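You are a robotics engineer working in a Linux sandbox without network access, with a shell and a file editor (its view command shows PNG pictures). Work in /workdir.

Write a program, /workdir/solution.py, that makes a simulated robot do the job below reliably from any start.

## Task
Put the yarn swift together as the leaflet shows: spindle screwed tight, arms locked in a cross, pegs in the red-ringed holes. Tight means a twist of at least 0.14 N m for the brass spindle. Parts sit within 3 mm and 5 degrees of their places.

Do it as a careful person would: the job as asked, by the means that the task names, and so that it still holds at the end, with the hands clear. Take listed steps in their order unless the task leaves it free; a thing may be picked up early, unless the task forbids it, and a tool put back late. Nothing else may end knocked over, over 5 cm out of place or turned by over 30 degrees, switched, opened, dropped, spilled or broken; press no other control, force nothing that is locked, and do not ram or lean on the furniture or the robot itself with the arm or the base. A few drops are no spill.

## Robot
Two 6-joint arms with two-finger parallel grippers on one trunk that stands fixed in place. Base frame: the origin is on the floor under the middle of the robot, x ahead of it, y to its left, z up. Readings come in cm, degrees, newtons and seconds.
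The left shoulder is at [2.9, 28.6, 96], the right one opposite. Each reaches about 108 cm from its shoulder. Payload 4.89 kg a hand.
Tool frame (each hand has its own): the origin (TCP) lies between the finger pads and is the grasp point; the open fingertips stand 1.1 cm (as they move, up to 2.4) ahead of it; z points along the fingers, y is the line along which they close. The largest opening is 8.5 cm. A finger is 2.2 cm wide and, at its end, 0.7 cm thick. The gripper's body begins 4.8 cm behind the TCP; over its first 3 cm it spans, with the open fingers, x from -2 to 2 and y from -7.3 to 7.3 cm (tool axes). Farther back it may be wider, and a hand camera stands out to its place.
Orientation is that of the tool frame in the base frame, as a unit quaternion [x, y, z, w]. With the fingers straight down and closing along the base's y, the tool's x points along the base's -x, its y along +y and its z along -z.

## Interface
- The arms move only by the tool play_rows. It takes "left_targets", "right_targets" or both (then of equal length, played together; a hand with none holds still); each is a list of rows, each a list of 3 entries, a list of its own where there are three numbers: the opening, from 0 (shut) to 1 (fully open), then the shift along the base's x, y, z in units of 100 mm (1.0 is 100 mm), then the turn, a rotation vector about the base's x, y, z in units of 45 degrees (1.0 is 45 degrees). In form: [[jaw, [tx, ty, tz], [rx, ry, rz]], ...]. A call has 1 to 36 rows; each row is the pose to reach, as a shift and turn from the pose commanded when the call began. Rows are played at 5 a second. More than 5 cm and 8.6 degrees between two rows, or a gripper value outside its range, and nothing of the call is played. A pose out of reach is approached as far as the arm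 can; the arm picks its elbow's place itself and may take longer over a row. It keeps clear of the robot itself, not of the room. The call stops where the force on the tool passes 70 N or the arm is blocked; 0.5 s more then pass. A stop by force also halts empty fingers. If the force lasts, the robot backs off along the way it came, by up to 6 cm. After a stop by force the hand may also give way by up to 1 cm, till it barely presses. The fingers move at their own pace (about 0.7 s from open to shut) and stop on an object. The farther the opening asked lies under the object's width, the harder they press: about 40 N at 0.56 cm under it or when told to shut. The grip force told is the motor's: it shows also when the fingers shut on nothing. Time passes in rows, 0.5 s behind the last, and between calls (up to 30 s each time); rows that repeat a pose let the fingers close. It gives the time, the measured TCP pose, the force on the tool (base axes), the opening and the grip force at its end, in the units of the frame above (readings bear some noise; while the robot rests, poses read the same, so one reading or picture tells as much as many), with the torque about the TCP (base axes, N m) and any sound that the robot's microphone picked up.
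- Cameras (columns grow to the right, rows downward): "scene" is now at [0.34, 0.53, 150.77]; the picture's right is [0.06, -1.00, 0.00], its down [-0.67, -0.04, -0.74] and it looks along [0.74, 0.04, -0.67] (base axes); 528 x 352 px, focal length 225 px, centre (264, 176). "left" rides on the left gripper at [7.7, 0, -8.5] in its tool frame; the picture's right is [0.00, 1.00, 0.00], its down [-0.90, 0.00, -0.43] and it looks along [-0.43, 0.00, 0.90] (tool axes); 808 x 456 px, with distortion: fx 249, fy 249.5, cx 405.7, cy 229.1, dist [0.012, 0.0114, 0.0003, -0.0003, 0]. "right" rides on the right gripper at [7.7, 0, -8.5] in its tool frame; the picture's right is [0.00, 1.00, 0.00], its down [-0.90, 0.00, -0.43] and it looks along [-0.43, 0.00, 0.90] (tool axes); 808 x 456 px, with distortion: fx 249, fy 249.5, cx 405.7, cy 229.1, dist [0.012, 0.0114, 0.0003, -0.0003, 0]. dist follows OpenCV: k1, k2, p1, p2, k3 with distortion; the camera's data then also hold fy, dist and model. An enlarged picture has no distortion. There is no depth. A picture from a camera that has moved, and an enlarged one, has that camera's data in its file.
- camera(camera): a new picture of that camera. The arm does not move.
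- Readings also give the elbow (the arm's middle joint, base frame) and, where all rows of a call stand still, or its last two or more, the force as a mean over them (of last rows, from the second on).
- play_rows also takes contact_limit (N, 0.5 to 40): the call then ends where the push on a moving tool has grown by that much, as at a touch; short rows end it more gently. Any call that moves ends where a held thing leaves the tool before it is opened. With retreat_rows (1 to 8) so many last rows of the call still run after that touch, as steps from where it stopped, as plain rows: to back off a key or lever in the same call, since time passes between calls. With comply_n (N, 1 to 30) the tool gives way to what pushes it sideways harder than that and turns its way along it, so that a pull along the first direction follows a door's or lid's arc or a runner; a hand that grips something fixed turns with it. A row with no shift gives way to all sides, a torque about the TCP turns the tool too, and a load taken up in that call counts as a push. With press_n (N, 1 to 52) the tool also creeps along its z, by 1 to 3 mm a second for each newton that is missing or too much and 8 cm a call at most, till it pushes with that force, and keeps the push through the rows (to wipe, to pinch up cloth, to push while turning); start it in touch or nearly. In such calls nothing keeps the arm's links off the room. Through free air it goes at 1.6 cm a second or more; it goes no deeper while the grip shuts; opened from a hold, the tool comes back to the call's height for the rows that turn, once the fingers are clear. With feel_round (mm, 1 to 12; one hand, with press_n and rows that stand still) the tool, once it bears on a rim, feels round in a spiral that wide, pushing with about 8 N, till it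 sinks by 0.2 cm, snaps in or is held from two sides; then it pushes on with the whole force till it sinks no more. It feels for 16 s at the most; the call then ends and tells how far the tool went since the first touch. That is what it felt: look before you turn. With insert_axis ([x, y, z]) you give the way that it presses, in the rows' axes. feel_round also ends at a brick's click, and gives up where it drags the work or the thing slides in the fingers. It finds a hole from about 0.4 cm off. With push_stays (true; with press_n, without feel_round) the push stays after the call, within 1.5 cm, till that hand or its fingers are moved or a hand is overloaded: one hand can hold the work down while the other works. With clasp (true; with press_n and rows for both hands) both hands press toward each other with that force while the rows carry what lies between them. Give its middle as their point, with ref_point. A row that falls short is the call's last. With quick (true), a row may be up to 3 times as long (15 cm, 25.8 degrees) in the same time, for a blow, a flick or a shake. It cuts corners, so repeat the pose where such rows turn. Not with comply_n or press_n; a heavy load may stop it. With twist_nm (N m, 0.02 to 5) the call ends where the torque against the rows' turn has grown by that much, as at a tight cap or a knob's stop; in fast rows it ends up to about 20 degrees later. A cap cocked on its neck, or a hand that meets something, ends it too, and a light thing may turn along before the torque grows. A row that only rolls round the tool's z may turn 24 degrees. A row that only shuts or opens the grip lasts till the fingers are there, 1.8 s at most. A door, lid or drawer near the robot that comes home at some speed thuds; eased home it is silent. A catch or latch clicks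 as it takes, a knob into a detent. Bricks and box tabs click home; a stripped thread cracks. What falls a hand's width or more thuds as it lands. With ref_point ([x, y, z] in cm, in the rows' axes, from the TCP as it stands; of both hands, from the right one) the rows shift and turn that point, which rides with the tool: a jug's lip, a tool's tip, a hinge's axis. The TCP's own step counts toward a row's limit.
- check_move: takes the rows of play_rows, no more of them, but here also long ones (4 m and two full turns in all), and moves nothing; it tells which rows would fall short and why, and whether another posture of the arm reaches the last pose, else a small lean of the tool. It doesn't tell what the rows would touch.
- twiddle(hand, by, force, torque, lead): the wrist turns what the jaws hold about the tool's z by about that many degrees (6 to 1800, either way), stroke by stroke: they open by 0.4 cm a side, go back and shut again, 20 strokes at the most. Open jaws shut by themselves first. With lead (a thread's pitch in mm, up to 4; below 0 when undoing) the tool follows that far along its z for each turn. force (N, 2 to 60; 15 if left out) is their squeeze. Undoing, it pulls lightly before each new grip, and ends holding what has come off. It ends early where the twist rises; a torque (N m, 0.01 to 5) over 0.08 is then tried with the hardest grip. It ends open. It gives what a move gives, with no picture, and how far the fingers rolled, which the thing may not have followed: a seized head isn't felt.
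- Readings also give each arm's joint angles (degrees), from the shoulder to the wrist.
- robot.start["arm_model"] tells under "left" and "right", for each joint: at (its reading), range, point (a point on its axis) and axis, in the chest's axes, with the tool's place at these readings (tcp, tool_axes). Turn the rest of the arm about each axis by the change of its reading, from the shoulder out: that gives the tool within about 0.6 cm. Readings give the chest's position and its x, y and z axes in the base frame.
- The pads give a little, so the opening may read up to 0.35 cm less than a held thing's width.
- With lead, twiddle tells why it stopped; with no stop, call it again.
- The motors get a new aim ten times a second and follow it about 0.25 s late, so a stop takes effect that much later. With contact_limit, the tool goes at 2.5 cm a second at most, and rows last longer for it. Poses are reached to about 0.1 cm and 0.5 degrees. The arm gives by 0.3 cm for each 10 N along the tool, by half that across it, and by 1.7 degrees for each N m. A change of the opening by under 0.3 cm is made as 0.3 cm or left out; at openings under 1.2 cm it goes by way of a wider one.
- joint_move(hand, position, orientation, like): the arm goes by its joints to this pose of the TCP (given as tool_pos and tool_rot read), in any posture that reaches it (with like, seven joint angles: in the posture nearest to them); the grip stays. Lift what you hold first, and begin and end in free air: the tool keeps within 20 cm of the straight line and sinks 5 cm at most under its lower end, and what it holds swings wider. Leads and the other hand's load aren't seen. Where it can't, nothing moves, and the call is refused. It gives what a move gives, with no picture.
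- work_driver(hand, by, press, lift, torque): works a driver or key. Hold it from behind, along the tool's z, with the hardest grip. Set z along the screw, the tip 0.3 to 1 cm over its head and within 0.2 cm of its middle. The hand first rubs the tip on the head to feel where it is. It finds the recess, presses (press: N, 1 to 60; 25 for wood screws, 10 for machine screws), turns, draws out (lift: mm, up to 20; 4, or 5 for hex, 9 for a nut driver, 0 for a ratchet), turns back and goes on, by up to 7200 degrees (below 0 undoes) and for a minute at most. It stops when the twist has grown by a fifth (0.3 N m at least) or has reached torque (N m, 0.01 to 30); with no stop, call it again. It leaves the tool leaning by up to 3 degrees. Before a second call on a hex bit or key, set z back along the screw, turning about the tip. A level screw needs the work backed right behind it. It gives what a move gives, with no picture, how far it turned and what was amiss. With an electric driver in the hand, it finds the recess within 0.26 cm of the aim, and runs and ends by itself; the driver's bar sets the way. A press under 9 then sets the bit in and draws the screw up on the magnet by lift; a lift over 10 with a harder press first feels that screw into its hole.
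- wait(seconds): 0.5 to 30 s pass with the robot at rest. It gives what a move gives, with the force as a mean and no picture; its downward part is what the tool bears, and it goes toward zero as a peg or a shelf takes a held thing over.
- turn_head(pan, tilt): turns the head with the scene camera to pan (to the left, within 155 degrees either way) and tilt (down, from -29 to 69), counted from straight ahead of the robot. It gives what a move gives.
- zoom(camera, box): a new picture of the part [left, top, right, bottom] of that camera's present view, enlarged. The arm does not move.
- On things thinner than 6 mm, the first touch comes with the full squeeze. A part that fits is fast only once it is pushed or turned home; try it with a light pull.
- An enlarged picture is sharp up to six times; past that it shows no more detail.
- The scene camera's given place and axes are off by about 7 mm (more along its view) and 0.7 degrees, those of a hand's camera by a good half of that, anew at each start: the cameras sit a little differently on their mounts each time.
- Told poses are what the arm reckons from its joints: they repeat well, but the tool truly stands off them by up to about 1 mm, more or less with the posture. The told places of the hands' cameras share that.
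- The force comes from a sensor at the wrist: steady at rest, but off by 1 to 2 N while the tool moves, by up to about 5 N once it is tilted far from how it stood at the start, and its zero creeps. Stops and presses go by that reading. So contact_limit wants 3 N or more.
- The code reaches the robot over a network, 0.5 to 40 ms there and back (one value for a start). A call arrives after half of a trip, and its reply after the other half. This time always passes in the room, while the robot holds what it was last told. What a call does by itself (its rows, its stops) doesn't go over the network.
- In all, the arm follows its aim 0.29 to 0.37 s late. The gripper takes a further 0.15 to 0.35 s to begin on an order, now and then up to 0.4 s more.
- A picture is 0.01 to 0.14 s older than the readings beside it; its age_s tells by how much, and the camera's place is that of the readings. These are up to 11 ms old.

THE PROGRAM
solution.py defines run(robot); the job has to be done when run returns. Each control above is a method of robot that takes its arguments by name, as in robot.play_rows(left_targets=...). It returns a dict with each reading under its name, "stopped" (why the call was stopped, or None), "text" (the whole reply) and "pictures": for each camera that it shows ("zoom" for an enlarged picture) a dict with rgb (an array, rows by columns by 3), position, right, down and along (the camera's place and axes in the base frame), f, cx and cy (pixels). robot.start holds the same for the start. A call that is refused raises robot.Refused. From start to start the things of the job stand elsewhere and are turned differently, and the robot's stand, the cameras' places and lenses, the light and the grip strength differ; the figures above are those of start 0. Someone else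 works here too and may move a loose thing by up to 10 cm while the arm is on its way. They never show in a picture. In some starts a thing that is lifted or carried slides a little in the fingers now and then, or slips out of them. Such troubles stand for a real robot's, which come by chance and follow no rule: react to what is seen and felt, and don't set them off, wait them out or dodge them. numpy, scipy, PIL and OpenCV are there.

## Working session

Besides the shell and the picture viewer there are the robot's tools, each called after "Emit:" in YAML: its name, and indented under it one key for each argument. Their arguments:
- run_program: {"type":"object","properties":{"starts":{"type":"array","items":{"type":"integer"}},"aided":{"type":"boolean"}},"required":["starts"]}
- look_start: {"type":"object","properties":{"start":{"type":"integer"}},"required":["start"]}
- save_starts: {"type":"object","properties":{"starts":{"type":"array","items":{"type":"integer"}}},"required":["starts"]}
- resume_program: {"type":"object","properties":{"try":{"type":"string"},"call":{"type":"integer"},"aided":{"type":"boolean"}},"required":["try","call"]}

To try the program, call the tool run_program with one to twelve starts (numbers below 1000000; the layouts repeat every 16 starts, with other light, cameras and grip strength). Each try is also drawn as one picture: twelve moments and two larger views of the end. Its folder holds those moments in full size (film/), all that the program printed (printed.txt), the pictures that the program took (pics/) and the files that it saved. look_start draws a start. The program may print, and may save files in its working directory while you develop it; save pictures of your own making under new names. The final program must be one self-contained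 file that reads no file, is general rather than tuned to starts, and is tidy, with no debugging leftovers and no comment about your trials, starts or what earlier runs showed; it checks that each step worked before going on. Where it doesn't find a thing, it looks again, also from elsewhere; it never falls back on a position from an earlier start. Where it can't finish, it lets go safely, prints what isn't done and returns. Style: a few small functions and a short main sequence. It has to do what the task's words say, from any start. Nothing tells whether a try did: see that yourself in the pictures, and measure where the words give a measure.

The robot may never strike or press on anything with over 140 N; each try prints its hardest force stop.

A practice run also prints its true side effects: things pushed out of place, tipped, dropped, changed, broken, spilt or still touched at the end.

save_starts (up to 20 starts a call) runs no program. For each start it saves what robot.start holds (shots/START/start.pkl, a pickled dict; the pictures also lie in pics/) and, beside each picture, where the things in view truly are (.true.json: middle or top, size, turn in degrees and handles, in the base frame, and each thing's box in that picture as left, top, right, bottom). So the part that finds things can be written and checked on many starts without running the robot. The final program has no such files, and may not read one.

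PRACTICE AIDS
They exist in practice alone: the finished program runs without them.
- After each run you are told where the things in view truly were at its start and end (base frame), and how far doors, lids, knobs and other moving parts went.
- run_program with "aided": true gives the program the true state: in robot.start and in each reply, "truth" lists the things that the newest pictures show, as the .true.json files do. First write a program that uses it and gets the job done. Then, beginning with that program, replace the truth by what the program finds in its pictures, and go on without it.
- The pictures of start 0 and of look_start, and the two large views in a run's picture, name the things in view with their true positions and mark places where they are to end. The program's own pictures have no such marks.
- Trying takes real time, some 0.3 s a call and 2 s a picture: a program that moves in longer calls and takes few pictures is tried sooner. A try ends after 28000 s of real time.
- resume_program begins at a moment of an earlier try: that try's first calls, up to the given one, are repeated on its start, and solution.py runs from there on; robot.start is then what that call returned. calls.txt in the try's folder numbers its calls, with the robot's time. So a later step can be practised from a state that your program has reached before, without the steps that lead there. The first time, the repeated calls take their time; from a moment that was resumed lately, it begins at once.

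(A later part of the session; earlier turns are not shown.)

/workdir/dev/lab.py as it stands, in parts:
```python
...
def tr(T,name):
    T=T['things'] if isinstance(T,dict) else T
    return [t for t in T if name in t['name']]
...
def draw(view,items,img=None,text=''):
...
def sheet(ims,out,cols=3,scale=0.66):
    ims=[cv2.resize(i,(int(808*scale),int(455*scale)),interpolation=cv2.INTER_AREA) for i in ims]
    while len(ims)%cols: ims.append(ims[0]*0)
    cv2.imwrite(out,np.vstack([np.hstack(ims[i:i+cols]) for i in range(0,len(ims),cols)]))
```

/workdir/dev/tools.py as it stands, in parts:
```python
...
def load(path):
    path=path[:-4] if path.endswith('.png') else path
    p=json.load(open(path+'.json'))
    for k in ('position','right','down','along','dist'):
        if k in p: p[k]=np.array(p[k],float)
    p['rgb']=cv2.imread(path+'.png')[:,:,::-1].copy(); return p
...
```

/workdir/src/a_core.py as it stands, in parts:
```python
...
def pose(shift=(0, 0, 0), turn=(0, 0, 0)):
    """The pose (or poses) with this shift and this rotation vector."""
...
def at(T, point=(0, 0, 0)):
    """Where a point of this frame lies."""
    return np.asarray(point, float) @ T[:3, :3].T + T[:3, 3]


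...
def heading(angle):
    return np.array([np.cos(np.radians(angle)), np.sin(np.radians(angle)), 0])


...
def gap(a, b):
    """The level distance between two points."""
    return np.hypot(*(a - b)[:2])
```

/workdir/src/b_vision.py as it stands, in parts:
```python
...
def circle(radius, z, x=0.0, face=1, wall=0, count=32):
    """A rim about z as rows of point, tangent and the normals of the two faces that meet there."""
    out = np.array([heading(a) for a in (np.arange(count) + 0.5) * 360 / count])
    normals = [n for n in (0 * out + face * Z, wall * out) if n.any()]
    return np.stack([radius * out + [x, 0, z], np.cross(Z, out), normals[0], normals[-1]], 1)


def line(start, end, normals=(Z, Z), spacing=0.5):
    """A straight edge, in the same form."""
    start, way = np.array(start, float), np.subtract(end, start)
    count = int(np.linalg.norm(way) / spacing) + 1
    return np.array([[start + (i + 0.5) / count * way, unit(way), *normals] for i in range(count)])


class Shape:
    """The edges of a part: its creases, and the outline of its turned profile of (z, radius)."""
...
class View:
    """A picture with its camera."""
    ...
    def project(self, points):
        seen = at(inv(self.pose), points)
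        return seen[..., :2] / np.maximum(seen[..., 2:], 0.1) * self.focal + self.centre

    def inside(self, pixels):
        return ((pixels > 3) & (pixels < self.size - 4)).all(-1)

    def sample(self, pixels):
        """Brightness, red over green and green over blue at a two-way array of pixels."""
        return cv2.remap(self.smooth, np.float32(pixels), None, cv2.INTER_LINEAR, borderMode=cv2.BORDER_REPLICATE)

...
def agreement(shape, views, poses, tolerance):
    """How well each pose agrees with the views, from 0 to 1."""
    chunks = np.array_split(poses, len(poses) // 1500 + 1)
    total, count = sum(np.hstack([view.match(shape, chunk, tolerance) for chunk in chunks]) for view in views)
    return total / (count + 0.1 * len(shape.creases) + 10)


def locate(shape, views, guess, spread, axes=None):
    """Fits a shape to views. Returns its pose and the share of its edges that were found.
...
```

View /workdir/v/a.png

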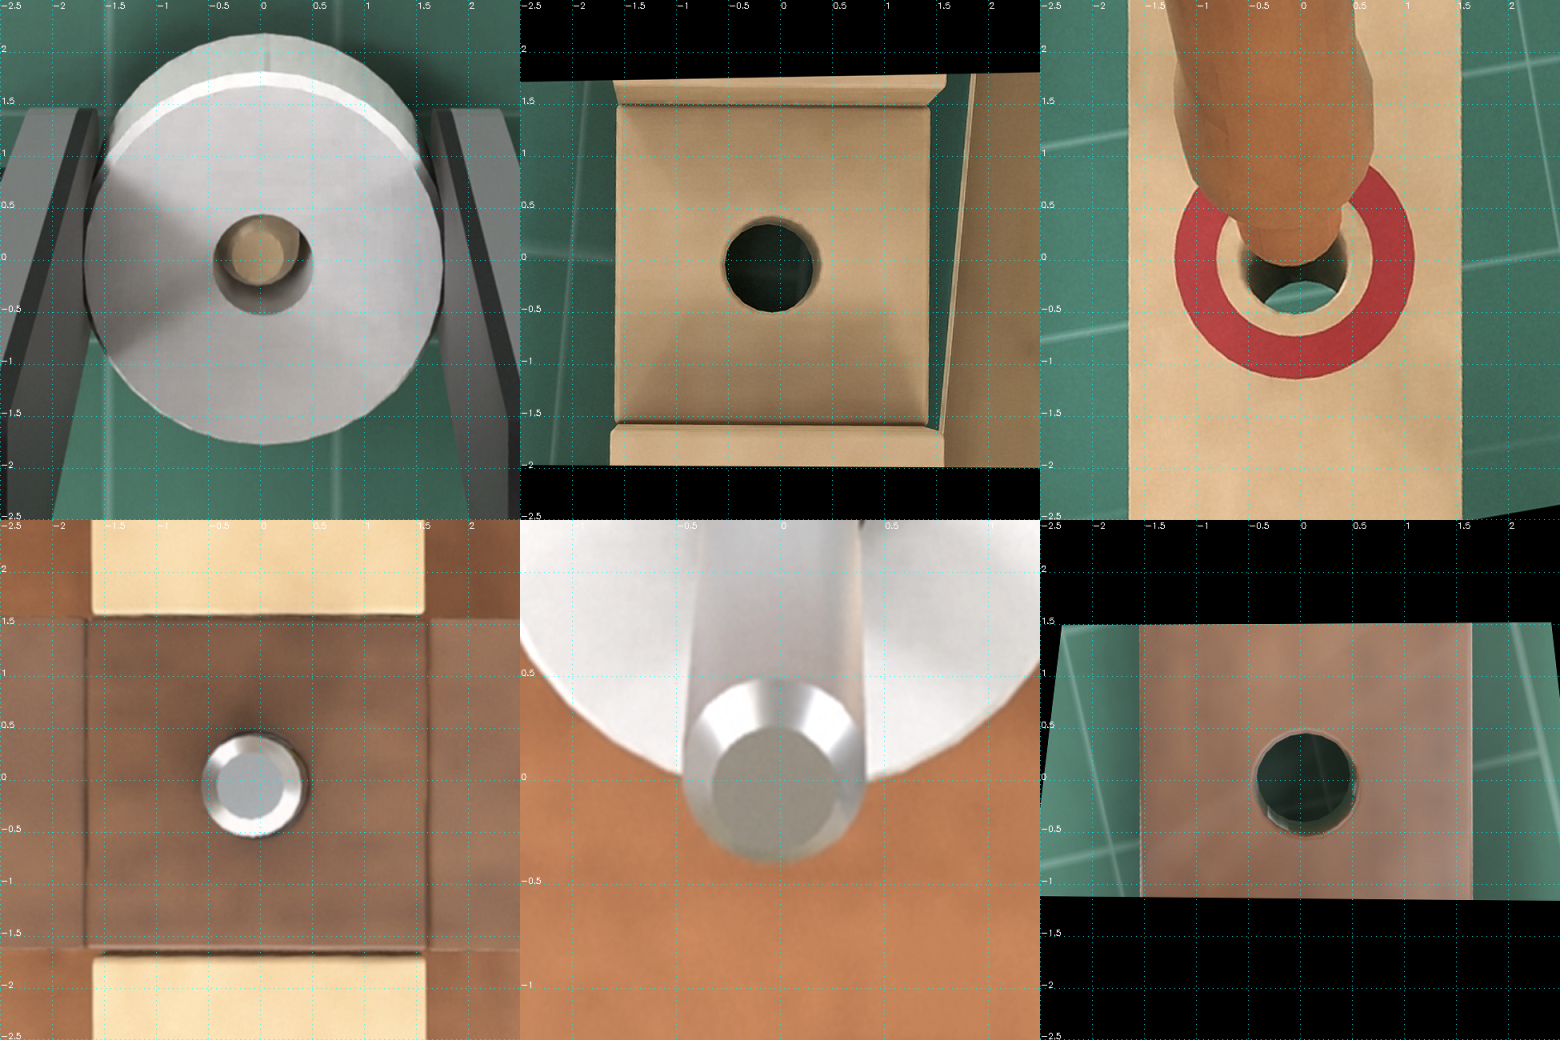

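```bash
cd /workdir
cat > src/b2_parts.py <<'E'

# ---------------------------------------------------------------- the parts

ARM_HALF, RED_HOLE = np.array([18.0, 1.6, 0.9]), 12.5
PEG_TIP, PEG_TOP = -1.6, 8.5
STUB_TIP, KNOB_HALF, PIN_TOP = -1.6, 0.8, 4.6
BOSS_HEIGHT = 3.0
SPINDLE_SEAT, RING_SEAT, ARM_SEAT = 0.8, 2.0, 3.3  # heights of the parts' origins over the boss


def red_ring(x, z):
    return [circle(radius, z, x, count=count) for radius, count in ((0.51, 16), (0.75, 16), (1.15, 20))]


def arm_shape(notch_up):
    length, side, top = ARM_HALF
    floor, notch = 0 if notch_up else top, 1.65
    creases = [circle(0.5, floor, count=40)]
    for s in (1, -1):
        creases += [circle(0.51, top, s * x, count=12) for x in (9, 16)] + red_ring(s * RED_HOLE, top)
        creases += [line((s * notch, y, top), (s * length, y, top), spacing=0.6) for y in (side, -side)]
        creases += [line((-notch, s * side, floor), (notch, s * side, floor), spacing=0.3),
                    line((s * length, -side, top), (s * length, side, top))]
        if notch_up:
            creases.append(line((s * notch, -side, top), (s * notch, side, top)))
    return Shape(creases)


class Part:
    """A kind of part.

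    A coloured spot at its anchor gives it away: the tint (weights of View.sample's channels) is
    stronger on a circle of the first radius than on one of the second. rests lists the ways it
    can rest as (turn, height of the origin over what it rests on, step of its heading).
    """

    def __init__(self, name, shape, anchor, tint, radii, rests, width=0.0):
        self.name, self.shape, self.anchor = name, shape, np.array(anchor, float)
        self.tint, self.radii, self.rests, self.width = np.float32(tint), radii, rests, width


BOSS_HOLE = Shape([circle(0.43, 0, count=48), circle(1.82, 0)])
RED_RING = Shape(red_ring(0, 0) * 2)
FOOT = Part("foot", Shape([circle(0.43, 0), circle(1.82, 0), circle(6.65, -1, count=48), circle(7.14, -1.42, count=48)]),
            (0, 0, -1), (0, 1, 0), (5, 9), [((0, 0, 0), BOSS_HEIGHT, 360)])
SPINDLE = Part("spindle", Shape(
    [circle(1.33, KNOB_HALF), circle(1.33, -KNOB_HALF, face=-1), circle(1.4, 0.72, wall=1, face=0),
     circle(1.4, -0.72, wall=1, face=0), circle(0.3, PIN_TOP, count=12), circle(0.45, PIN_TOP - 0.15, wall=1, count=12),
     circle(0.3, STUB_TIP, face=-1, wall=1, count=12)],
    [(STUB_TIP, 0.3), (-1.4, 0.37), (-0.81, 0.37), (-0.8, 1.4), (0.8, 1.4), (0.81, 0.45), (4.45, 0.45), (PIN_TOP, 0.3)]),
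    (0, 0, 0), (0, 0.3, 1), (0.6, 2.2), [((0, 90, 0), 1.4, 10)], 2.8)
RING = Part("bearing ring", Shape(
    [circle(0.48, 0.4), circle(1.72, 0.4), circle(1.8, 0.32, wall=1), circle(1.8, -0.33, face=0, wall=1)]),
    (0, 0, 0.4), (1, 0, -1), (1.2, 2.6), [((0, 0, 0), 1.2, 360), ((0, 0, 0), 0.4, 360)], 3.6)
PALE, DARK = (Part(name, arm_shape(notch_up), (RED_HOLE, 0, ARM_HALF[2]), (0, 1, -1), (0.95, 1.4),
                   [((0, 0, 0), ARM_HALF[2], 1.5)], 2 * ARM_HALF[1])
              for name, notch_up in (("pale arm", True), ("dark arm", False)))
PEG = Part("peg", Shape(
    [circle(0.5, PEG_TOP, count=16), circle(0.84, 7.95, wall=1, count=16), circle(0.79, 0, face=-1, wall=1, count=16),
     circle(0.44, -1.5, face=-1, wall=1, count=12)],
    [(PEG_TIP, 0.35), (-1.5, 0.44), (-0.01, 0.44), (0, 0.79), (0.6, 0.79), (1.25, 0.67), (6.65, 0.67), (7.35, 0.84),
     (7.95, 0.84), (PEG_TOP, 0.5)]),
    (0, 0, 7.7), (0, 1, 0.7), (0.45, 1.4), [((0, 0, 0), 1.8, 360), ((0, 90, 0), 0.8, 4)], 1.5)


def spots(part, view, height, count=14):
    """The points at this height where the view looks most like the part's anchor."""
    x, y, step = *at(view.pose)[:2], 0.2
    grid = np.stack(np.meshgrid(np.arange(x - 20, x + 40, step), np.arange(y - 40, y + 40, step), height), -1)[:, :, 0]
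    pixels = view.project(grid)
    tint = cv2.GaussianBlur(view.sample(pixels) @ part.tint, (0, 0), 0.7)
    inner, outer = (np.sort([np.roll(tint, np.round(radius / step * heading(a)[:2]).astype(int), (0, 1))
                             for a in range(0, 360, 30)], 0) for radius in part.radii)
    contrast = cv2.GaussianBlur(inner[:6].mean(0) - outer[3:9].mean(0), (0, 0), 1) * view.inside(pixels)
    peaks = (contrast == cv2.dilate(contrast, np.ones((5, 5)))) & (contrast > 0.03)
    return grid[peaks][np.argsort(-contrast[peaks])[:count]]


def sightings(part, view, floor, count):
    """The best few places of a part in a view, as (share of edges found, pose)."""
    guesses = []
    for turn, height, step in part.rests:
        turns = pose(turn=np.outer(np.arange(0, 360, step), Z)) @ pose(turn=turn) @ pose(-part.anchor)
        for spot in spots(part, view, floor + height + at(pose(turn=turn), part.anchor)[2]):
            poses = pose(spot) @ turns
            scores = agreement(part.shape, [view], poses, 0.25)
            guesses.append((scores.max(), poses[scores.argmax()], step))
    fits = []
    for _, guess, step in sorted(guesses, key=lambda g: -g[0])[:count]:
        T, share = locate(part.shape, [view], guess, [0.6, 0.6, 0.4, 0, 0, 1.5 * (step % 360)])
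        fits.append((share, T))
    return fits

E
cat > dev/find1.py <<'E'
from lab import *
PARTS={'foot':FOOT,'spindle':SPINDLE,'ring':RING,'pale':PALE,'dark':DARK,'peg':PEG}
OFF={'foot':-1.5,'spindle':1.5,'ring':0,'pale':0,'dark':0,'peg':3.45}
for d in sorted(glob.glob('/workdir/runs/011_*/data.pkl')):
    D=pickle.load(open(d,'rb')); print(d)
    views=[View(p,D['err'][s]) for s,p,_ in D['survey']]
    truth={(t['name'],tuple(t['centre'])) for _,_,T in D['survey'] for t in tr(T,'')}
    for n,part in PARTS.items():
        t=time.time(); out=[]
        C=[np.array(c) for k,c in truth if n in k]
        for i,v in enumerate(views):
            for q,T in sightings(part,v,75.1,6 if n=='peg' else 3):
                e=min(gap(at(T,[0,0,OFF[n]]),c) for c in C)
                out.append((q,i,e))
        print('  ',n,round(time.time()-t,1),' '.join(f"{q:.2f}/{i}/{e:.1f}" for q,i,e in sorted(out)[::-1][:12 if n=='peg' else 6]))
E
cd dev; python3 find1.py
```

```text
Traceback (most recent call last):
  File "/workdir/dev/find1.py", line 1, in <module>
    from lab import *
  File "/workdir/dev/lab.py", line 5, in <module>
    exec(compile(_src,'sol','exec'))
    ~~~~^^^^^^^^^^^^^^^^^^^^^^^^^^^^
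  File "sol", line 123, in <module>
NameError: name 'Shape' is not defined
```

```bash
cd /workdir; ls; ls src dev
```

```text
dev
mont.py
pics
runs
shots
solution.py
src
start0
v
dev:
base.py
cal1.py
collect.py
dims.py
find1.py
lab.py
pr.py
prof.py
t1.py
t2.py
t3.py
t4.py
t5.py
t6.py
t7.py
tools.py

src:
a_core.py
b2_parts.py
b_vision.py
c_hand.py
```

```bash
cd /workdir; for f in src/*.py; do echo "#### $f"; cat $f; done
```

```text
#### src/a_core.py
"""Assembles the yarn swift: spindle, bearing ring, pale arm, dark arm, four pegs.

Lengths are in cm and angles in degrees; a pose is a 4 x 4 matrix in the base frame.
"""
from itertools import product

import cv2
import numpy as np
from scipy.optimize import least_squares
from scipy.spatial.distance import cdist
from scipy.spatial.transform import Rotation

X, Y, Z = np.eye(3)
BENCH_GUESS = 75.0  # only aims the first looks; the height is then measured
FULL_OPENING = 8.5
FINGERTIP = 2.35  # ahead of the TCP when the fingers are nearly shut


class Failed(Exception):
    """A step did not work."""


# ---------------------------------------------------------------- geometry

def unit(v):
    return v / (np.linalg.norm(v, axis=-1, keepdims=True) + 1e-12)


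def pose(shift=(0, 0, 0), turn=(0, 0, 0)):
    """The pose (or poses) with this shift and this rotation vector."""
    shift, turn = np.broadcast_arrays(np.asarray(shift, float), np.asarray(turn, float))
    T = np.zeros(shift.shape[:-1] + (4, 4))
    T[..., :3, :3] = Rotation.from_rotvec(np.radians(turn)).as_matrix()
    T[..., :3, 3], T[..., 3, 3] = shift, 1
    return T


def frame(origin, z, x):
    """The pose with this z axis and its x axis as near to x as can be."""
    z = unit(z)
    y = unit(np.cross(z, x))
    return np.vstack([np.c_[np.cross(y, z), y, z, origin], [0, 0, 0, 1]])


def inv(T):
    return np.linalg.inv(T)


def at(T, point=(0, 0, 0)):
    """Where a point of this frame lies."""
    return np.asarray(point, float) @ T[:3, :3].T + T[:3, 3]


def turned(T, turn, about):
    return pose(about, turn) @ pose(-about) @ T


def turn_between(A, B):
    return np.degrees(Rotation.from_matrix(B[:3, :3] @ A[:3, :3].T).as_rotvec())


def heading(angle):
    return np.array([np.cos(np.radians(angle)), np.sin(np.radians(angle)), 0])


def bearing(v):
    return np.degrees(np.arctan2(v[1], v[0]))


def wrapped(angle, period=360):
    return (angle + period / 2) % period - period / 2


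def angle_between(a, b):
    return np.degrees(np.arccos(np.clip(unit(a) @ unit(b), -1, 1)))


def gap(a, b):
    """The level distance between two points."""
    return np.hypot(*(a - b)[:2])

#### src/b2_parts.py

# ---------------------------------------------------------------- the parts

ARM_HALF, RED_HOLE = np.array([18.0, 1.6, 0.9]), 12.5
PEG_TIP, PEG_TOP = -1.6, 8.5
STUB_TIP, KNOB_HALF, PIN_TOP = -1.6, 0.8, 4.6
BOSS_HEIGHT = 3.0
SPINDLE_SEAT, RING_SEAT, ARM_SEAT = 0.8, 2.0, 3.3  # heights of the parts' origins over the boss


def red_ring(x, z):
    return [circle(radius, z, x, count=count) for radius, count in ((0.51, 16), (0.75, 16), (1.15, 20))]


def arm_shape(notch_up):
    length, side, top = ARM_HALF
    floor, notch = 0 if notch_up else top, 1.65
    creases = [circle(0.5, floor, count=40)]
    for s in (1, -1):
        creases += [circle(0.51, top, s * x, count=12) for x in (9, 16)] + red_ring(s * RED_HOLE, top)
        creases += [line((s * notch, y, top), (s * length, y, top), spacing=0.6) for y in (side, -side)]
        creases += [line((-notch, s * side, floor), (notch, s * side, floor), spacing=0.3),
                    line((s * length, -side, top), (s * length, side, top))]
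        if notch_up:
            creases.append(line((s * notch, -side, top), (s * notch, side, top)))
    return Shape(creases)


class Part:
    """A kind of part.

    A coloured spot at its anchor gives it away: the tint (weights of View.sample's channels) is
    stronger on a circle of the first radius than on one of the second. rests lists the ways it
    can rest as (turn, height of the origin over what it rests on, step of its heading).
    """

    def __init__(self, name, shape, anchor, tint, radii, rests, width=0.0):
        self.name, self.shape, self.anchor = name, shape, np.array(anchor, float)
        self.tint, self.radii, self.rests, self.width = np.float32(tint), radii, rests, width


BOSS_HOLE = Shape([circle(0.43, 0, count=48), circle(1.82, 0)])
RED_RING = Shape(red_ring(0, 0) * 2)
FOOT = Part("foot", Shape([circle(0.43, 0), circle(1.82, 0), circle(6.65, -1, count=48), circle(7.14, -1.42, count=48)]),
            (0, 0, -1), (0, 1, 0), (5, 9), [((0, 0, 0), BOSS_HEIGHT, 360)])
SPINDLE = Part("spindle", Shape(
    [circle(1.33, KNOB_HALF), circle(1.33, -KNOB_HALF, face=-1), circle(1.4, 0.72, wall=1, face=0),
     circle(1.4, -0.72, wall=1, face=0), circle(0.3, PIN_TOP, count=12), circle(0.45, PIN_TOP - 0.15, wall=1, count=12),
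     circle(0.3, STUB_TIP, face=-1, wall=1, count=12)],
    [(STUB_TIP, 0.3), (-1.4, 0.37), (-0.81, 0.37), (-0.8, 1.4), (0.8, 1.4), (0.81, 0.45), (4.45, 0.45), (PIN_TOP, 0.3)]),
    (0, 0, 0), (0, 0.3, 1), (0.6, 2.2), [((0, 90, 0), 1.4, 10)], 2.8)
RING = Part("bearing ring", Shape(
    [circle(0.48, 0.4), circle(1.72, 0.4), circle(1.8, 0.32, wall=1), circle(1.8, -0.33, face=0, wall=1)]),
    (0, 0, 0.4), (1, 0, -1), (1.2, 2.6), [((0, 0, 0), 1.2, 360), ((0, 0, 0), 0.4, 360)], 3.6)
PALE, DARK = (Part(name, arm_shape(notch_up), (RED_HOLE, 0, ARM_HALF[2]), (0, 1, -1), (0.95, 1.4),
                   [((0, 0, 0), ARM_HALF[2], 1.5)], 2 * ARM_HALF[1])
              for name, notch_up in (("pale arm", True), ("dark arm", False)))
PEG = Part("peg", Shape(
    [circle(0.5, PEG_TOP, count=16), circle(0.84, 7.95, wall=1, count=16), circle(0.79, 0, face=-1, wall=1, count=16),
     circle(0.44, -1.5, face=-1, wall=1, count=12)],
    [(PEG_TIP, 0.35), (-1.5, 0.44), (-0.01, 0.44), (0, 0.79), (0.6, 0.79), (1.25, 0.67), (6.65, 0.67), (7.35, 0.84),
     (7.95, 0.84), (PEG_TOP, 0.5)]),
    (0, 0, 7.7), (0, 1, 0.7), (0.45, 1.4), [((0, 0, 0), 1.8, 360), ((0, 90, 0), 0.8, 4)], 1.5)


def spots(part, view, height, count=14):
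    """The points at this height where the view looks most like the part's anchor."""
    x, y, step = *at(view.pose)[:2], 0.2
    grid = np.stack(np.meshgrid(np.arange(x - 20, x + 40, step), np.arange(y - 40, y + 40, step), height), -1)[:, :, 0]
    pixels = view.project(grid)
    tint = cv2.GaussianBlur(view.sample(pixels) @ part.tint, (0, 0), 0.7)
    inner, outer = (np.sort([np.roll(tint, np.round(radius / step * heading(a)[:2]).astype(int), (0, 1))
                             for a in range(0, 360, 30)], 0) for radius in part.radii)
    contrast = cv2.GaussianBlur(inner[:6].mean(0) - outer[3:9].mean(0), (0, 0), 1) * view.inside(pixels)
    peaks = (contrast == cv2.dilate(contrast, np.ones((5, 5)))) & (contrast > 0.03)
    return grid[peaks][np.argsort(-contrast[peaks])[:count]]


def sightings(part, view, floor, count):
    """The best few places of a part in a view, as (share of edges found, pose)."""
    guesses = []
    for turn, height, step in part.rests:
        turns = pose(turn=np.outer(np.arange(0, 360, step), Z)) @ pose(turn=turn) @ pose(-part.anchor)
        for spot in spots(part, view, floor + height + at(pose(turn=turn), part.anchor)[2]):
            poses = pose(spot) @ turns
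            scores = agreement(part.shape, [view], poses, 0.25)
            guesses.append((scores.max(), poses[scores.argmax()], step))
    fits = []
    for _, guess, step in sorted(guesses, key=lambda g: -g[0])[:count]:
        T, share = locate(part.shape, [view], guess, [0.6, 0.6, 0.4, 0, 0, 1.5 * (step % 360)])
        fits.append((share, T))
    return fits

#### src/b_vision.py

# ---------------------------------------------------------------- fitting edge models to pictures

def circle(radius, z, x=0.0, face=1, wall=0, count=32):
    """A rim about z as rows of point, tangent and the normals of the two faces that meet there."""
    out = np.array([heading(a) for a in (np.arange(count) + 0.5) * 360 / count])
    normals = [n for n in (0 * out + face * Z, wall * out) if n.any()]
    return np.stack([radius * out + [x, 0, z], np.cross(Z, out), normals[0], normals[-1]], 1)


def line(start, end, normals=(Z, Z), spacing=0.5):
    """A straight edge, in the same form."""
    start, way = np.array(start, float), np.subtract(end, start)
    count = int(np.linalg.norm(way) / spacing) + 1
    return np.array([[start + (i + 0.5) / count * way, unit(way), *normals] for i in range(count)])


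class Shape:
    """The edges of a part: its creases, and the outline of its turned profile of (z, radius)."""

    def __init__(self, creases, profile=None, spacing=0.2):
        self.creases, self.profile = np.concatenate(creases), profile
        if profile:
            self.profile = np.transpose(profile)
            z = np.arange(profile[0][0] + spacing / 2, profile[-1][0], spacing)
            slope = (np.interp(z + 0.05, *self.profile) - np.interp(z - 0.05, *self.profile)) / 0.1
            self.sides = np.array([(a, np.interp(a, *self.profile), b, side)
                                   for a, b in zip(z, slope) if abs(b) < 0.9 for side in (1, -1)]).T

    def edges(self, eye):
        """Points, tangents and visibility of the edges from these eye points (in the part's frame)."""
        points, tangents = (np.broadcast_to(self.creases[:, i], (len(eye), len(self.creases), 3)) for i in (0, 1))
        sight = eye[:, None] - points
        visible = np.maximum(*(np.einsum("hni,ni->hn", sight, self.creases[:, i]) for i in (2, 3))) > 0
        if self.profile is None:
            return points, tangents, visible
        z, radius, slope, side = self.sides
        level = eye * [1, 1, 0]
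        cos = (radius + slope * (eye[:, 2:] - z)) / (np.linalg.norm(level, axis=1, keepdims=True) + 1e-9)
        sin = side * np.sqrt(np.maximum(1 - cos ** 2, 0))
        out = cos[..., None] * unit(level)[:, None] + sin[..., None] * np.cross(Z, unit(level))[:, None]
        outline = radius[:, None] * out + z[:, None] * Z, slope[:, None] * out + Z, np.abs(cos) < 0.95
        return [np.concatenate(pair, 1) for pair in zip((points, tangents, visible), outline)]

    def hidden(self, points, eye):
        """Which points the turned body itself hides."""
        if self.profile is None:
            return np.zeros(len(points), bool)
        rays = points[:, None] + np.arange(0.2, 10, 0.2)[:, None] * unit(eye - points)[:, None]
        body = np.interp(rays[..., 2], *self.profile, left=0, right=0)
        return (np.hypot(rays[..., 0], rays[..., 1]) < body - 0.03).any(1)


class View:
    """A picture with its camera."""

    def __init__(self, picture, mount_error):
        self.told = camera_pose(picture)
        self.pose = self.told @ mount_error
        self.focal = np.array([picture["f"], picture.get("fy", picture["f"])])
        self.centre = np.array([picture["cx"], picture["cy"]]) - 0.5
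        self.size = np.array(picture["rgb"].shape[1::-1])
        red, green, blue = np.log(np.float32(picture["rgb"]) + 25).transpose(2, 0, 1)
        self.colour = np.dstack([(red + green + blue) / 3, 1.5 * (red - green), 1.2 * (green - blue)])
        self.smooth = cv2.GaussianBlur(self.colour, (0, 0), 0.9)
        self.fields = {}

    def project(self, points):
        seen = at(inv(self.pose), points)
        return seen[..., :2] / np.maximum(seen[..., 2:], 0.1) * self.focal + self.centre

    def inside(self, pixels):
        return ((pixels > 3) & (pixels < self.size - 4)).all(-1)

    def sample(self, pixels):
        """Brightness, red over green and green over blue at a two-way array of pixels."""
        return cv2.remap(self.smooth, np.float32(pixels), None, cv2.INTER_LINEAR, borderMode=cv2.BORDER_REPLICATE)

    def scale(self, point):
        """Pixels to the cm near a point."""
        return self.focal[0] / max(at(inv(self.pose), point)[2], 5)

    def field(self, level):
        """Edge directions (as doubled angles, of length 0 to 1) in the picture shrunk that many times."""
        if level not in self.fields:
            small = cv2.resize(self.colour, None, fx=1 / level, fy=1 / level, interpolation=cv2.INTER_AREA)
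            small = cv2.GaussianBlur(small, (0, 0), 0.8)
            slope = (cv2.Sobel(small, cv2.CV_32F, 1, 0) + 1j * cv2.Sobel(small, cv2.CV_32F, 0, 1)) / 8
            field = (slope ** 2).sum(2) / ((np.abs(slope) ** 2).sum(2) + 0.035 ** 2)
            self.fields[level] = cv2.GaussianBlur(np.dstack([field.real, field.imag]), (0, 0), 0.7) @ [1, 1j]
        return self.fields[level]

    def trace(self, shape, poses):
        """For each pose: the shape's edge points, their pixels, their normals there, and which show."""
        back = inv(poses)
        points, tangents, visible = shape.edges(back[:, :3, :3] @ at(self.pose) + back[:, :3, 3])
        placed = inv(self.pose) @ poses
        seen = points @ placed[:, :3, :3].transpose(0, 2, 1) + placed[:, None, :3, 3]
        ways = tangents @ placed[:, :3, :3].transpose(0, 2, 1)
        flat = seen[..., :2] / np.maximum(seen[..., 2:], 0.1)
        pixels = flat * self.focal + self.centre
        normals = unit(ways[..., :2] - flat * ways[..., 2:])[..., ::-1] * [1, -1]
        return points, pixels, normals, visible & self.inside(pixels)

    def match(self, shape, poses, tolerance):
        """For each pose: the summed agreement of the picture's edges with the shape's, and their number."""
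        _, pixels, normals, shown = self.trace(shape, poses)
        level = int(np.clip(round(tolerance * self.scale(np.median(poses[:, :3, 3], 0))), 1, 24))
        field = self.field(level)
        cells = np.clip((pixels + 0.5) / level, 0, np.array(field.shape[::-1]) - 1).astype(int)
        agreement = (field[cells[..., 1], cells[..., 0]] * (normals @ [1, -1j]) ** 2).real
        return np.array([(agreement * shown).sum(1), shown.sum(1)])

    def measure(self, shape, T, reach):
        """Finds the picture's edge across each shown model edge, within that many pixels."""
        points, pixels, normals, shown = (a[0] for a in self.trace(shape, T[None]))
        shown = shown & ~shape.hidden(points, at(inv(T), at(self.pose)))
        points, pixels, normals = points[shown], pixels[shown], normals[shown]
        if not shown.any():
            return points, pixels, normals, np.zeros(0)
        steps = np.arange(-reach - 1, reach + 1.1, 0.5)
        across = pixels[:, None] + steps[:, None] * normals[:, None]
        along = (normals[:, ::-1] * [1, -1])[:, None]
        colours = sum(self.sample(across + k * along) for k in (-1.5, 0, 1.5)) / 3
        slope = np.linalg.norm(colours[:, 2:] - colours[:, :-2], axis=2)
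        left, peak, right, steps = slope[:, :-2], slope[:, 1:-1], slope[:, 2:], steps[2:-2]
        merit = peak * (peak >= np.maximum(left, right)) / (1 + (steps / reach) ** 2)
        best = np.arange(len(points)), merit.argmax(1)
        fine = 0.25 * (right - left)[best] / np.maximum((2 * peak - left - right)[best], 1e-6)
        weight = merit[best] ** 2 / (merit[best] ** 2 + 0.012 ** 2)
        return points, pixels + (steps[best[1]] + np.clip(fine, -0.25, 0.25))[:, None] * normals, normals, weight


def agreement(shape, views, poses, tolerance):
    """How well each pose agrees with the views, from 0 to 1."""
    chunks = np.array_split(poses, len(poses) // 1500 + 1)
    total, count = sum(np.hstack([view.match(shape, chunk, tolerance) for chunk in chunks]) for view in views)
    return total / (count + 0.1 * len(shape.creases) + 10)


def locate(shape, views, guess, spread, axes=None):
    """Fits a shape to views. Returns its pose and the share of its edges that were found.

    spread bounds the three shifts and three turns from the guess, in the frame axes.
    """
    axes = pose(at(guess)) if axes is None else axes
    spread, rng = np.array(spread, float), np.random.default_rng(0)

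    def moved(change):
        return axes @ pose(change[..., :3], change[..., 3:]) @ inv(axes) @ guess

    changes, width = rng.uniform(-1, 1, (3000, 6)) * spread, spread / 4
    for tolerance in np.geomspace(max(spread[:3].max() / 7, 0.06), 0.03, 5):
        best = changes[np.argsort(-agreement(shape, views, moved(changes), tolerance))[:25]]
        scatter = rng.normal(size=(800, 6)) * width * rng.uniform(0.1, 1, (800, 1))
        changes, width = np.clip(np.r_[best, np.repeat(best, 32, 0) + scatter], -spread, spread), width / 1.8
    change = best[0]
    for reach in (6, 4, 3, 2.5, 2.5):
        found = [view.measure(shape, moved(change), reach) for view in views]
        weights = np.concatenate([f[3] for f in found])
        if len(weights) < 15:
            return guess, 0.0

        def misses(c):
            return np.concatenate([((v.project(at(moved(c), f[0])) - f[1]) * f[2]).sum(1) for v, f in zip(views, found)])

        for _ in range(4):
            miss = misses(change)
            slopes = np.transpose([misses(change + 1e-4 * e) - miss for e in np.diag(spread)]) / 1e-4
            trust = slopes.T * weights / (1 + (4 * miss / reach) ** 2)
            pull = 9 * change / np.maximum(spread, 1e-9)
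            change = change - spread * np.linalg.solve(trust @ slopes + 9 * np.eye(6), trust @ miss + pull)
    return moved(change), float(np.mean(weights * (np.abs(misses(change)) < 1.5)))

#### src/c_hand.py

# ---------------------------------------------------------------- hands

def camera_pose(picture):
    return frame(picture["position"], np.array(picture["along"]), np.array(picture["right"]))


class Hand:
    """One arm with its gripper and its camera."""

    UPPER_ARM, FOREARM, OFFSET, WRIST, TOOL = 42.5, 39.2, 13.4, 10.0, 24.2

    def __init__(self, robot, side):
        self.robot, self.side, self.sign = robot, side, 1 if side == "left" else -1
        self.base = np.add(robot.start["chest position"], robot.start["arm_model"][side]["point"][0])
        self.jaw = 1.0
        self.read(robot.start)
        self.lens = robot.start["pictures"][side]
        self.mount = inv(self.pose) @ camera_pose(self.lens)
        self.mount_error = np.eye(4)

    def read(self, reply):
        self.pose = np.eye(4)
        self.pose[:3, :3] = Rotation.from_quat(reply[self.side + "_tool_rot"]).as_matrix()
        self.pose[:3, 3] = reply[self.side + "_tool_pos"]
        self.width = reply[self.side + "_gripper_width"]
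        self.force = np.array(reply[self.side + "_force"])
        self.torque = np.array(reply[self.side + "_ft_torque"])
        return reply

    def posture(self, T):
        """The reach to spare, the wrist's roll and the height of the forearm's end at a tool pose."""
        wrist = at(T, -self.TOOL * Z) - self.base
        swing = np.degrees(np.arcsin(self.OFFSET / max(np.hypot(*wrist[:2]), self.OFFSET)))
        across = heading(bearing(wrist) + self.sign * swing + 90)
        link = unit(np.cross(T[:3, 2], across))
        end = wrist - self.WRIST * link
        spare = self.UPPER_ARM + self.FOREARM - np.linalg.norm(end - (end @ across) * across)
        return spare, bearing([-link @ T[:3, 0], link @ T[:3, 1]]), end[2] + self.base[2]

    def spare(self, T):
        """The reach to spare at a pose; below zero where the wrist cannot roll that far."""
        spare, roll, _ = self.posture(T)
        return spare if abs(roll) < 170 else -1

    def outward(self, point):
        """The level direction in which the arm stretches to get to a point."""
        way = point - self.base
        return heading(bearing(way) + self.sign * np.degrees(self.OFFSET / np.hypot(*way[:2])))

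    def upright(self, point, roll=0):
        """Fingers down at a point; with no roll the camera is on the robot's side."""
        return frame(point, -Z, -heading(bearing(self.outward(point)) + roll))

    def drawn_in(self, T):
        """The pose, drawn towards the shoulder until it is well within reach."""
        while self.posture(T)[0] < 1.5 and gap(at(T), self.base) > 50:
            T = pose(-0.5 * self.outward(at(T))) @ T
        return T

    def play(self, shifts, turns, **options):
        """Plays shifts and turns from the present pose. Tells whether they were stopped."""
        rows = [[self.jaw, (s / 10).tolist(), (t / 45).tolist()] for s, t in zip(shifts, turns)]
        return bool(self.read(self.robot.play_rows(**{self.side + "_targets": rows}, **options))["stopped"])

    def go(self, T, step=3.0, **options):
        """Moves in a straight line, turning the way round that the wrist allows."""
        start = self.pose
        shift, turn = at(T) - at(start), turn_between(start, T)
        rolls = [self.posture(pose(f * shift) @ turned(start, f * turn, at(start)))[1] for f in np.linspace(0, 1, 20)]
        if np.abs(np.diff(rolls)).max() > 180 and np.linalg.norm(turn) > 20:
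            turn = turn - 360 * unit(turn)
        count = int(max(np.linalg.norm(shift) / step, np.linalg.norm(turn) / 5.3)) + 2
        eased = np.r_[(1 - np.cos(np.linspace(0, np.pi, count + 1))) / 2, 1]
        for first in range(0, count + 1, 36):
            part = (eased[first + 1:first + 37] - eased[first])[:, None]
            if self.play(part * shift, part * turn, **options):
                return True
        return False

    def shift(self, by, step=3.0, **options):
        return self.go(pose(by) @ self.pose, step, **options)

    def travel(self, T, height):
        """Goes to a pose with the TCP at least this high on the way."""
        if gap(at(T), at(self.pose)) > 1 or np.linalg.norm(turn_between(self.pose, T)) > 10:
            for end in (self.pose, T):
                if at(end)[2] < height - 0.5 and self.go(self.drawn_in(pose((height - at(end)[2]) * Z) @ end)):
                    raise Failed("the way is blocked")
        if self.go(T):
            raise Failed("the way is blocked")

    def open_to(self, width):
        self.jaw = float(np.clip(width / FULL_OPENING, 0, 1))
        self.play(np.zeros((3, 3)), np.zeros((3, 3)))

    def look(self, points, rows=1.0):
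        """An enlarged picture of these points, from the given upper share of the camera's view."""
        lens, (height, width) = self.lens, self.lens["rgb"].shape[:2]
        seen = at(inv(self.pose @ self.mount @ self.mount_error), np.reshape(points, (-1, 3)))
        pixels = seen[:, :2] / np.maximum(seen[:, 2:], 1) * lens["f"] + [lens["cx"], lens["cy"]]
        low, high = (np.clip(p, 0, [width, height * rows]) for p in (pixels.min(0), pixels.max(0)))
        half = np.array([width, height]) / 2 * np.clip(max((high - low) / [width, height]), 1 / 6, 0.8)
        middle = np.clip((low + high) / 2, half, [width, height] - half)
        box = [int(v) for v in np.r_[middle - half, middle + half]]
        picture = self.robot.zoom(camera=self.side, box=box)["pictures"]["zoom"]
        return View(picture, self.mount_error)
```

```bash
cd /workdir/dev; for f in lab.py tools.py cal1.py collect.py find1.py; do echo "#### $f"; cat $f; done
```

```text
#### lab.py
import sys,pickle,glob,time
sys.path.insert(0,'/workdir/dev'); sys.path.insert(0,'/workdir')
import os
_src=''.join(open(f).read() for f in sorted(glob.glob('/workdir/src/*.py')))
exec(compile(_src,'sol','exec'))
np.set_printoptions(precision=3,suppress=True,linewidth=170)
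def tr(T,name):
    T=T['things'] if isinstance(T,dict) else T
    return [t for t in T if name in t['name']]
def rgb_of(view):
    c=view.colour; l,a,b=c[...,0],c[...,1]/1.5,c[...,2]/1.2
    g=l-(a-b)/3
    return np.uint8(np.clip(np.exp(np.dstack([g-b,g,g+a]))-25,0,255))
def draw(view,items,img=None,text=''):
    img=rgb_of(view) if img is None else img
    for shape,T in items:
        pts,px,nr,sh=(a[0] for a in view.trace(shape,T[None]))
        sh=sh&~shape.hidden(pts,at(inv(T),at(view.pose)))
        for p,n in zip(px[sh],nr[sh]):
            t=np.array([n[1],-n[0]])*2
            cv2.line(img,tuple(np.int32((p-t)*16)),tuple(np.int32((p+t)*16)),(255,0,255),1,cv2.LINE_AA,4)
    cv2.putText(img,text,(5,22),0,0.7,(0,255,255),2)
    return img
def sheet(ims,out,cols=3,scale=0.66):
    ims=[cv2.resize(i,(int(808*scale),int(455*scale)),interpolation=cv2.INTER_AREA) for i in ims]
    while len(ims)%cols: ims.append(ims[0]*0)
    cv2.imwrite(out,np.vstack([np.hstack(ims[i:i+cols]) for i in range(0,len(ims),cols)]))
#### tools.py
import json, cv2, numpy as np
def load(path):
    path=path[:-4] if path.endswith('.png') else path
    p=json.load(open(path+'.json'))
    for k in ('position','right','down','along','dist'):
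        if k in p: p[k]=np.array(p[k],float)
    p['rgb']=cv2.imread(path+'.png')[:,:,::-1].copy(); return p
def bp(p,uv,z):
    uv=np.asarray(uv,float); d=p['along']+((uv[...,0]-p['cx'])/p['f'])[...,None]*p['right']+((uv[...,1]-p['cy'])/p.get('fy',p['f']))[...,None]*p['down']
    return p['position']+d*((z-p['position'][2])/d[...,2])[...,None]
#### cal1.py
from lab import *
BOSS=Shape([circle(0.435,0),circle(1.83,0)])
HOLE=Shape([circle(0.435,0,count=48)])
def solve(views,pts):
    rays=[unit(at(inv(v.pose),p)) for v,p in zip(views,pts)]
    def res(x):
        E=pose(x[3:6],x[6:9]); return np.r_[np.concatenate([np.cross(r,at(inv(v.told@E),x[:3])) for v,r in zip(views,rays)])/0.02,x[3:6]/0.4,x[6:]/0.5]
    s=least_squares(res,np.r_[np.mean(pts,0),np.zeros(6)])
    return s.x,np.linalg.norm(s.fun[:-6].reshape(-1,3),axis=1)*0.02, np.sqrt(np.diag(inv(s.jac.T@s.jac)))
for d in sorted(glob.glob('/workdir/runs/011_*/data.pkl')):
    D=pickle.load(open(d,'rb')); D['err']={}
    for side,L in D['cal'].items():
        views=[View(p,np.eye(4)) for p,_ in L]; t=time.time()
        r=[locate(BOSS,[v],pose(D['foot']),[1.5,1.5,1.2,0,0,0]) for v in views]
        r2=[locate(HOLE,[v],T,[.1,.1,0,0,0,0]) for v,(T,q) in zip(views,r)]
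        x,e,sd=solve(views,[at(T) for T,q in r2])
        print(d[-16:-9],side,'q',np.round([q for T,q in r],2),'foot',x[:3]-D['foot'],'mount',x[3:],'\n    res',e,round(time.time()-t,1))
        D['err'][side]=pose(x[3:6],x[6:9])
    pickle.dump(D,open(d,'wb'))
print(sd, D['lens'])
#### collect.py
class View:
    def __init__(s,p,e): s.p=p
def tr(r,name):
    T=r['truth']; T=T['things'] if isinstance(T,dict) else T
    return [t for t in T if name in t['name']]
VIEWS=[(8,0,11,0,0,0),(8,0,11,80,0,0),(8,0,11,160,0,0),(8,0,11,-80,0,0),(8,0,11,-160,0,0),(4,0,10,0,25,0),(12,0,20,-90,0,0),(5,7,10,0,10,15),(5,-7,10,0,10,-15)]
def run(robot):
    import pickle
    hands=[Hand(robot,s) for s in ('left','right')]
    out={'survey':[],'cal':{}, 'lens':{h.side:(h.mount,{k:v for k,v in h.lens.items() if k!='rgb'}) for h in hands}}
    foot=None
    for h in hands: h.travel(h.upright(np.array([55,40*h.sign,102.])),100)
    for h in hands:
        for y in (36,10):
            T=h.drawn_in(frame([82,y*h.sign,100],-Z,-X)); T=turned(T,-Y*8,at(T))
            h.travel(T,100)
            r=robot.zoom(camera=h.side,box=[134,0,674,304]); out['survey'].append((h.side,r['pictures']['zoom'],r['truth']))
            if tr(r,'foot'): foot=np.array(tr(r,'foot')[0]['centre'])+1.5*Z
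        h.travel(h.upright(np.array([55,40*h.sign,102.])),100)
    out['foot']=foot
    for h in hands:
        o=h.outward(foot); t=np.cross(Z,o); L=[]
        for back,side,up,roll,lo,ls in VIEWS:
            T=h.upright(foot-back*o+side*t+up*Z,roll); T=h.drawn_in(turned(T,-t*lo-o*ls,at(T)))
            h.travel(T,0)
            v=h.look([foot+d for d in (2.5*X,-2.5*X,2.5*Y,-2.5*Y)]); L.append((v.p,h.pose))
        out['cal'][h.side]=L
        h.travel(h.upright(np.array([55,40*h.sign,102.])),100)
    pickle.dump(out,open('data.pkl','wb'))
#### find1.py
from lab import *
PARTS={'foot':FOOT,'spindle':SPINDLE,'ring':RING,'pale':PALE,'dark':DARK,'peg':PEG}
OFF={'foot':-1.5,'spindle':1.5,'ring':0,'pale':0,'dark':0,'peg':3.45}
for d in sorted(glob.glob('/workdir/runs/011_*/data.pkl')):
    D=pickle.load(open(d,'rb')); print(d)
    views=[View(p,D['err'][s]) for s,p,_ in D['survey']]
    truth={(t['name'],tuple(t['centre'])) for _,_,T in D['survey'] for t in tr(T,'')}
    for n,part in PARTS.items():
        t=time.time(); out=[]
        C=[np.array(c) for k,c in truth if n in k]
        for i,v in enumerate(views):
            for q,T in sightings(part,v,75.1,6 if n=='peg' else 3):
                e=min(gap(at(T,[0,0,OFF[n]]),c) for c in C)
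                out.append((q,i,e))
        print('  ',n,round(time.time()-t,1),' '.join(f"{q:.2f}/{i}/{e:.1f}" for q,i,e in sorted(out)[::-1][:12 if n=='peg' else 6]))
```

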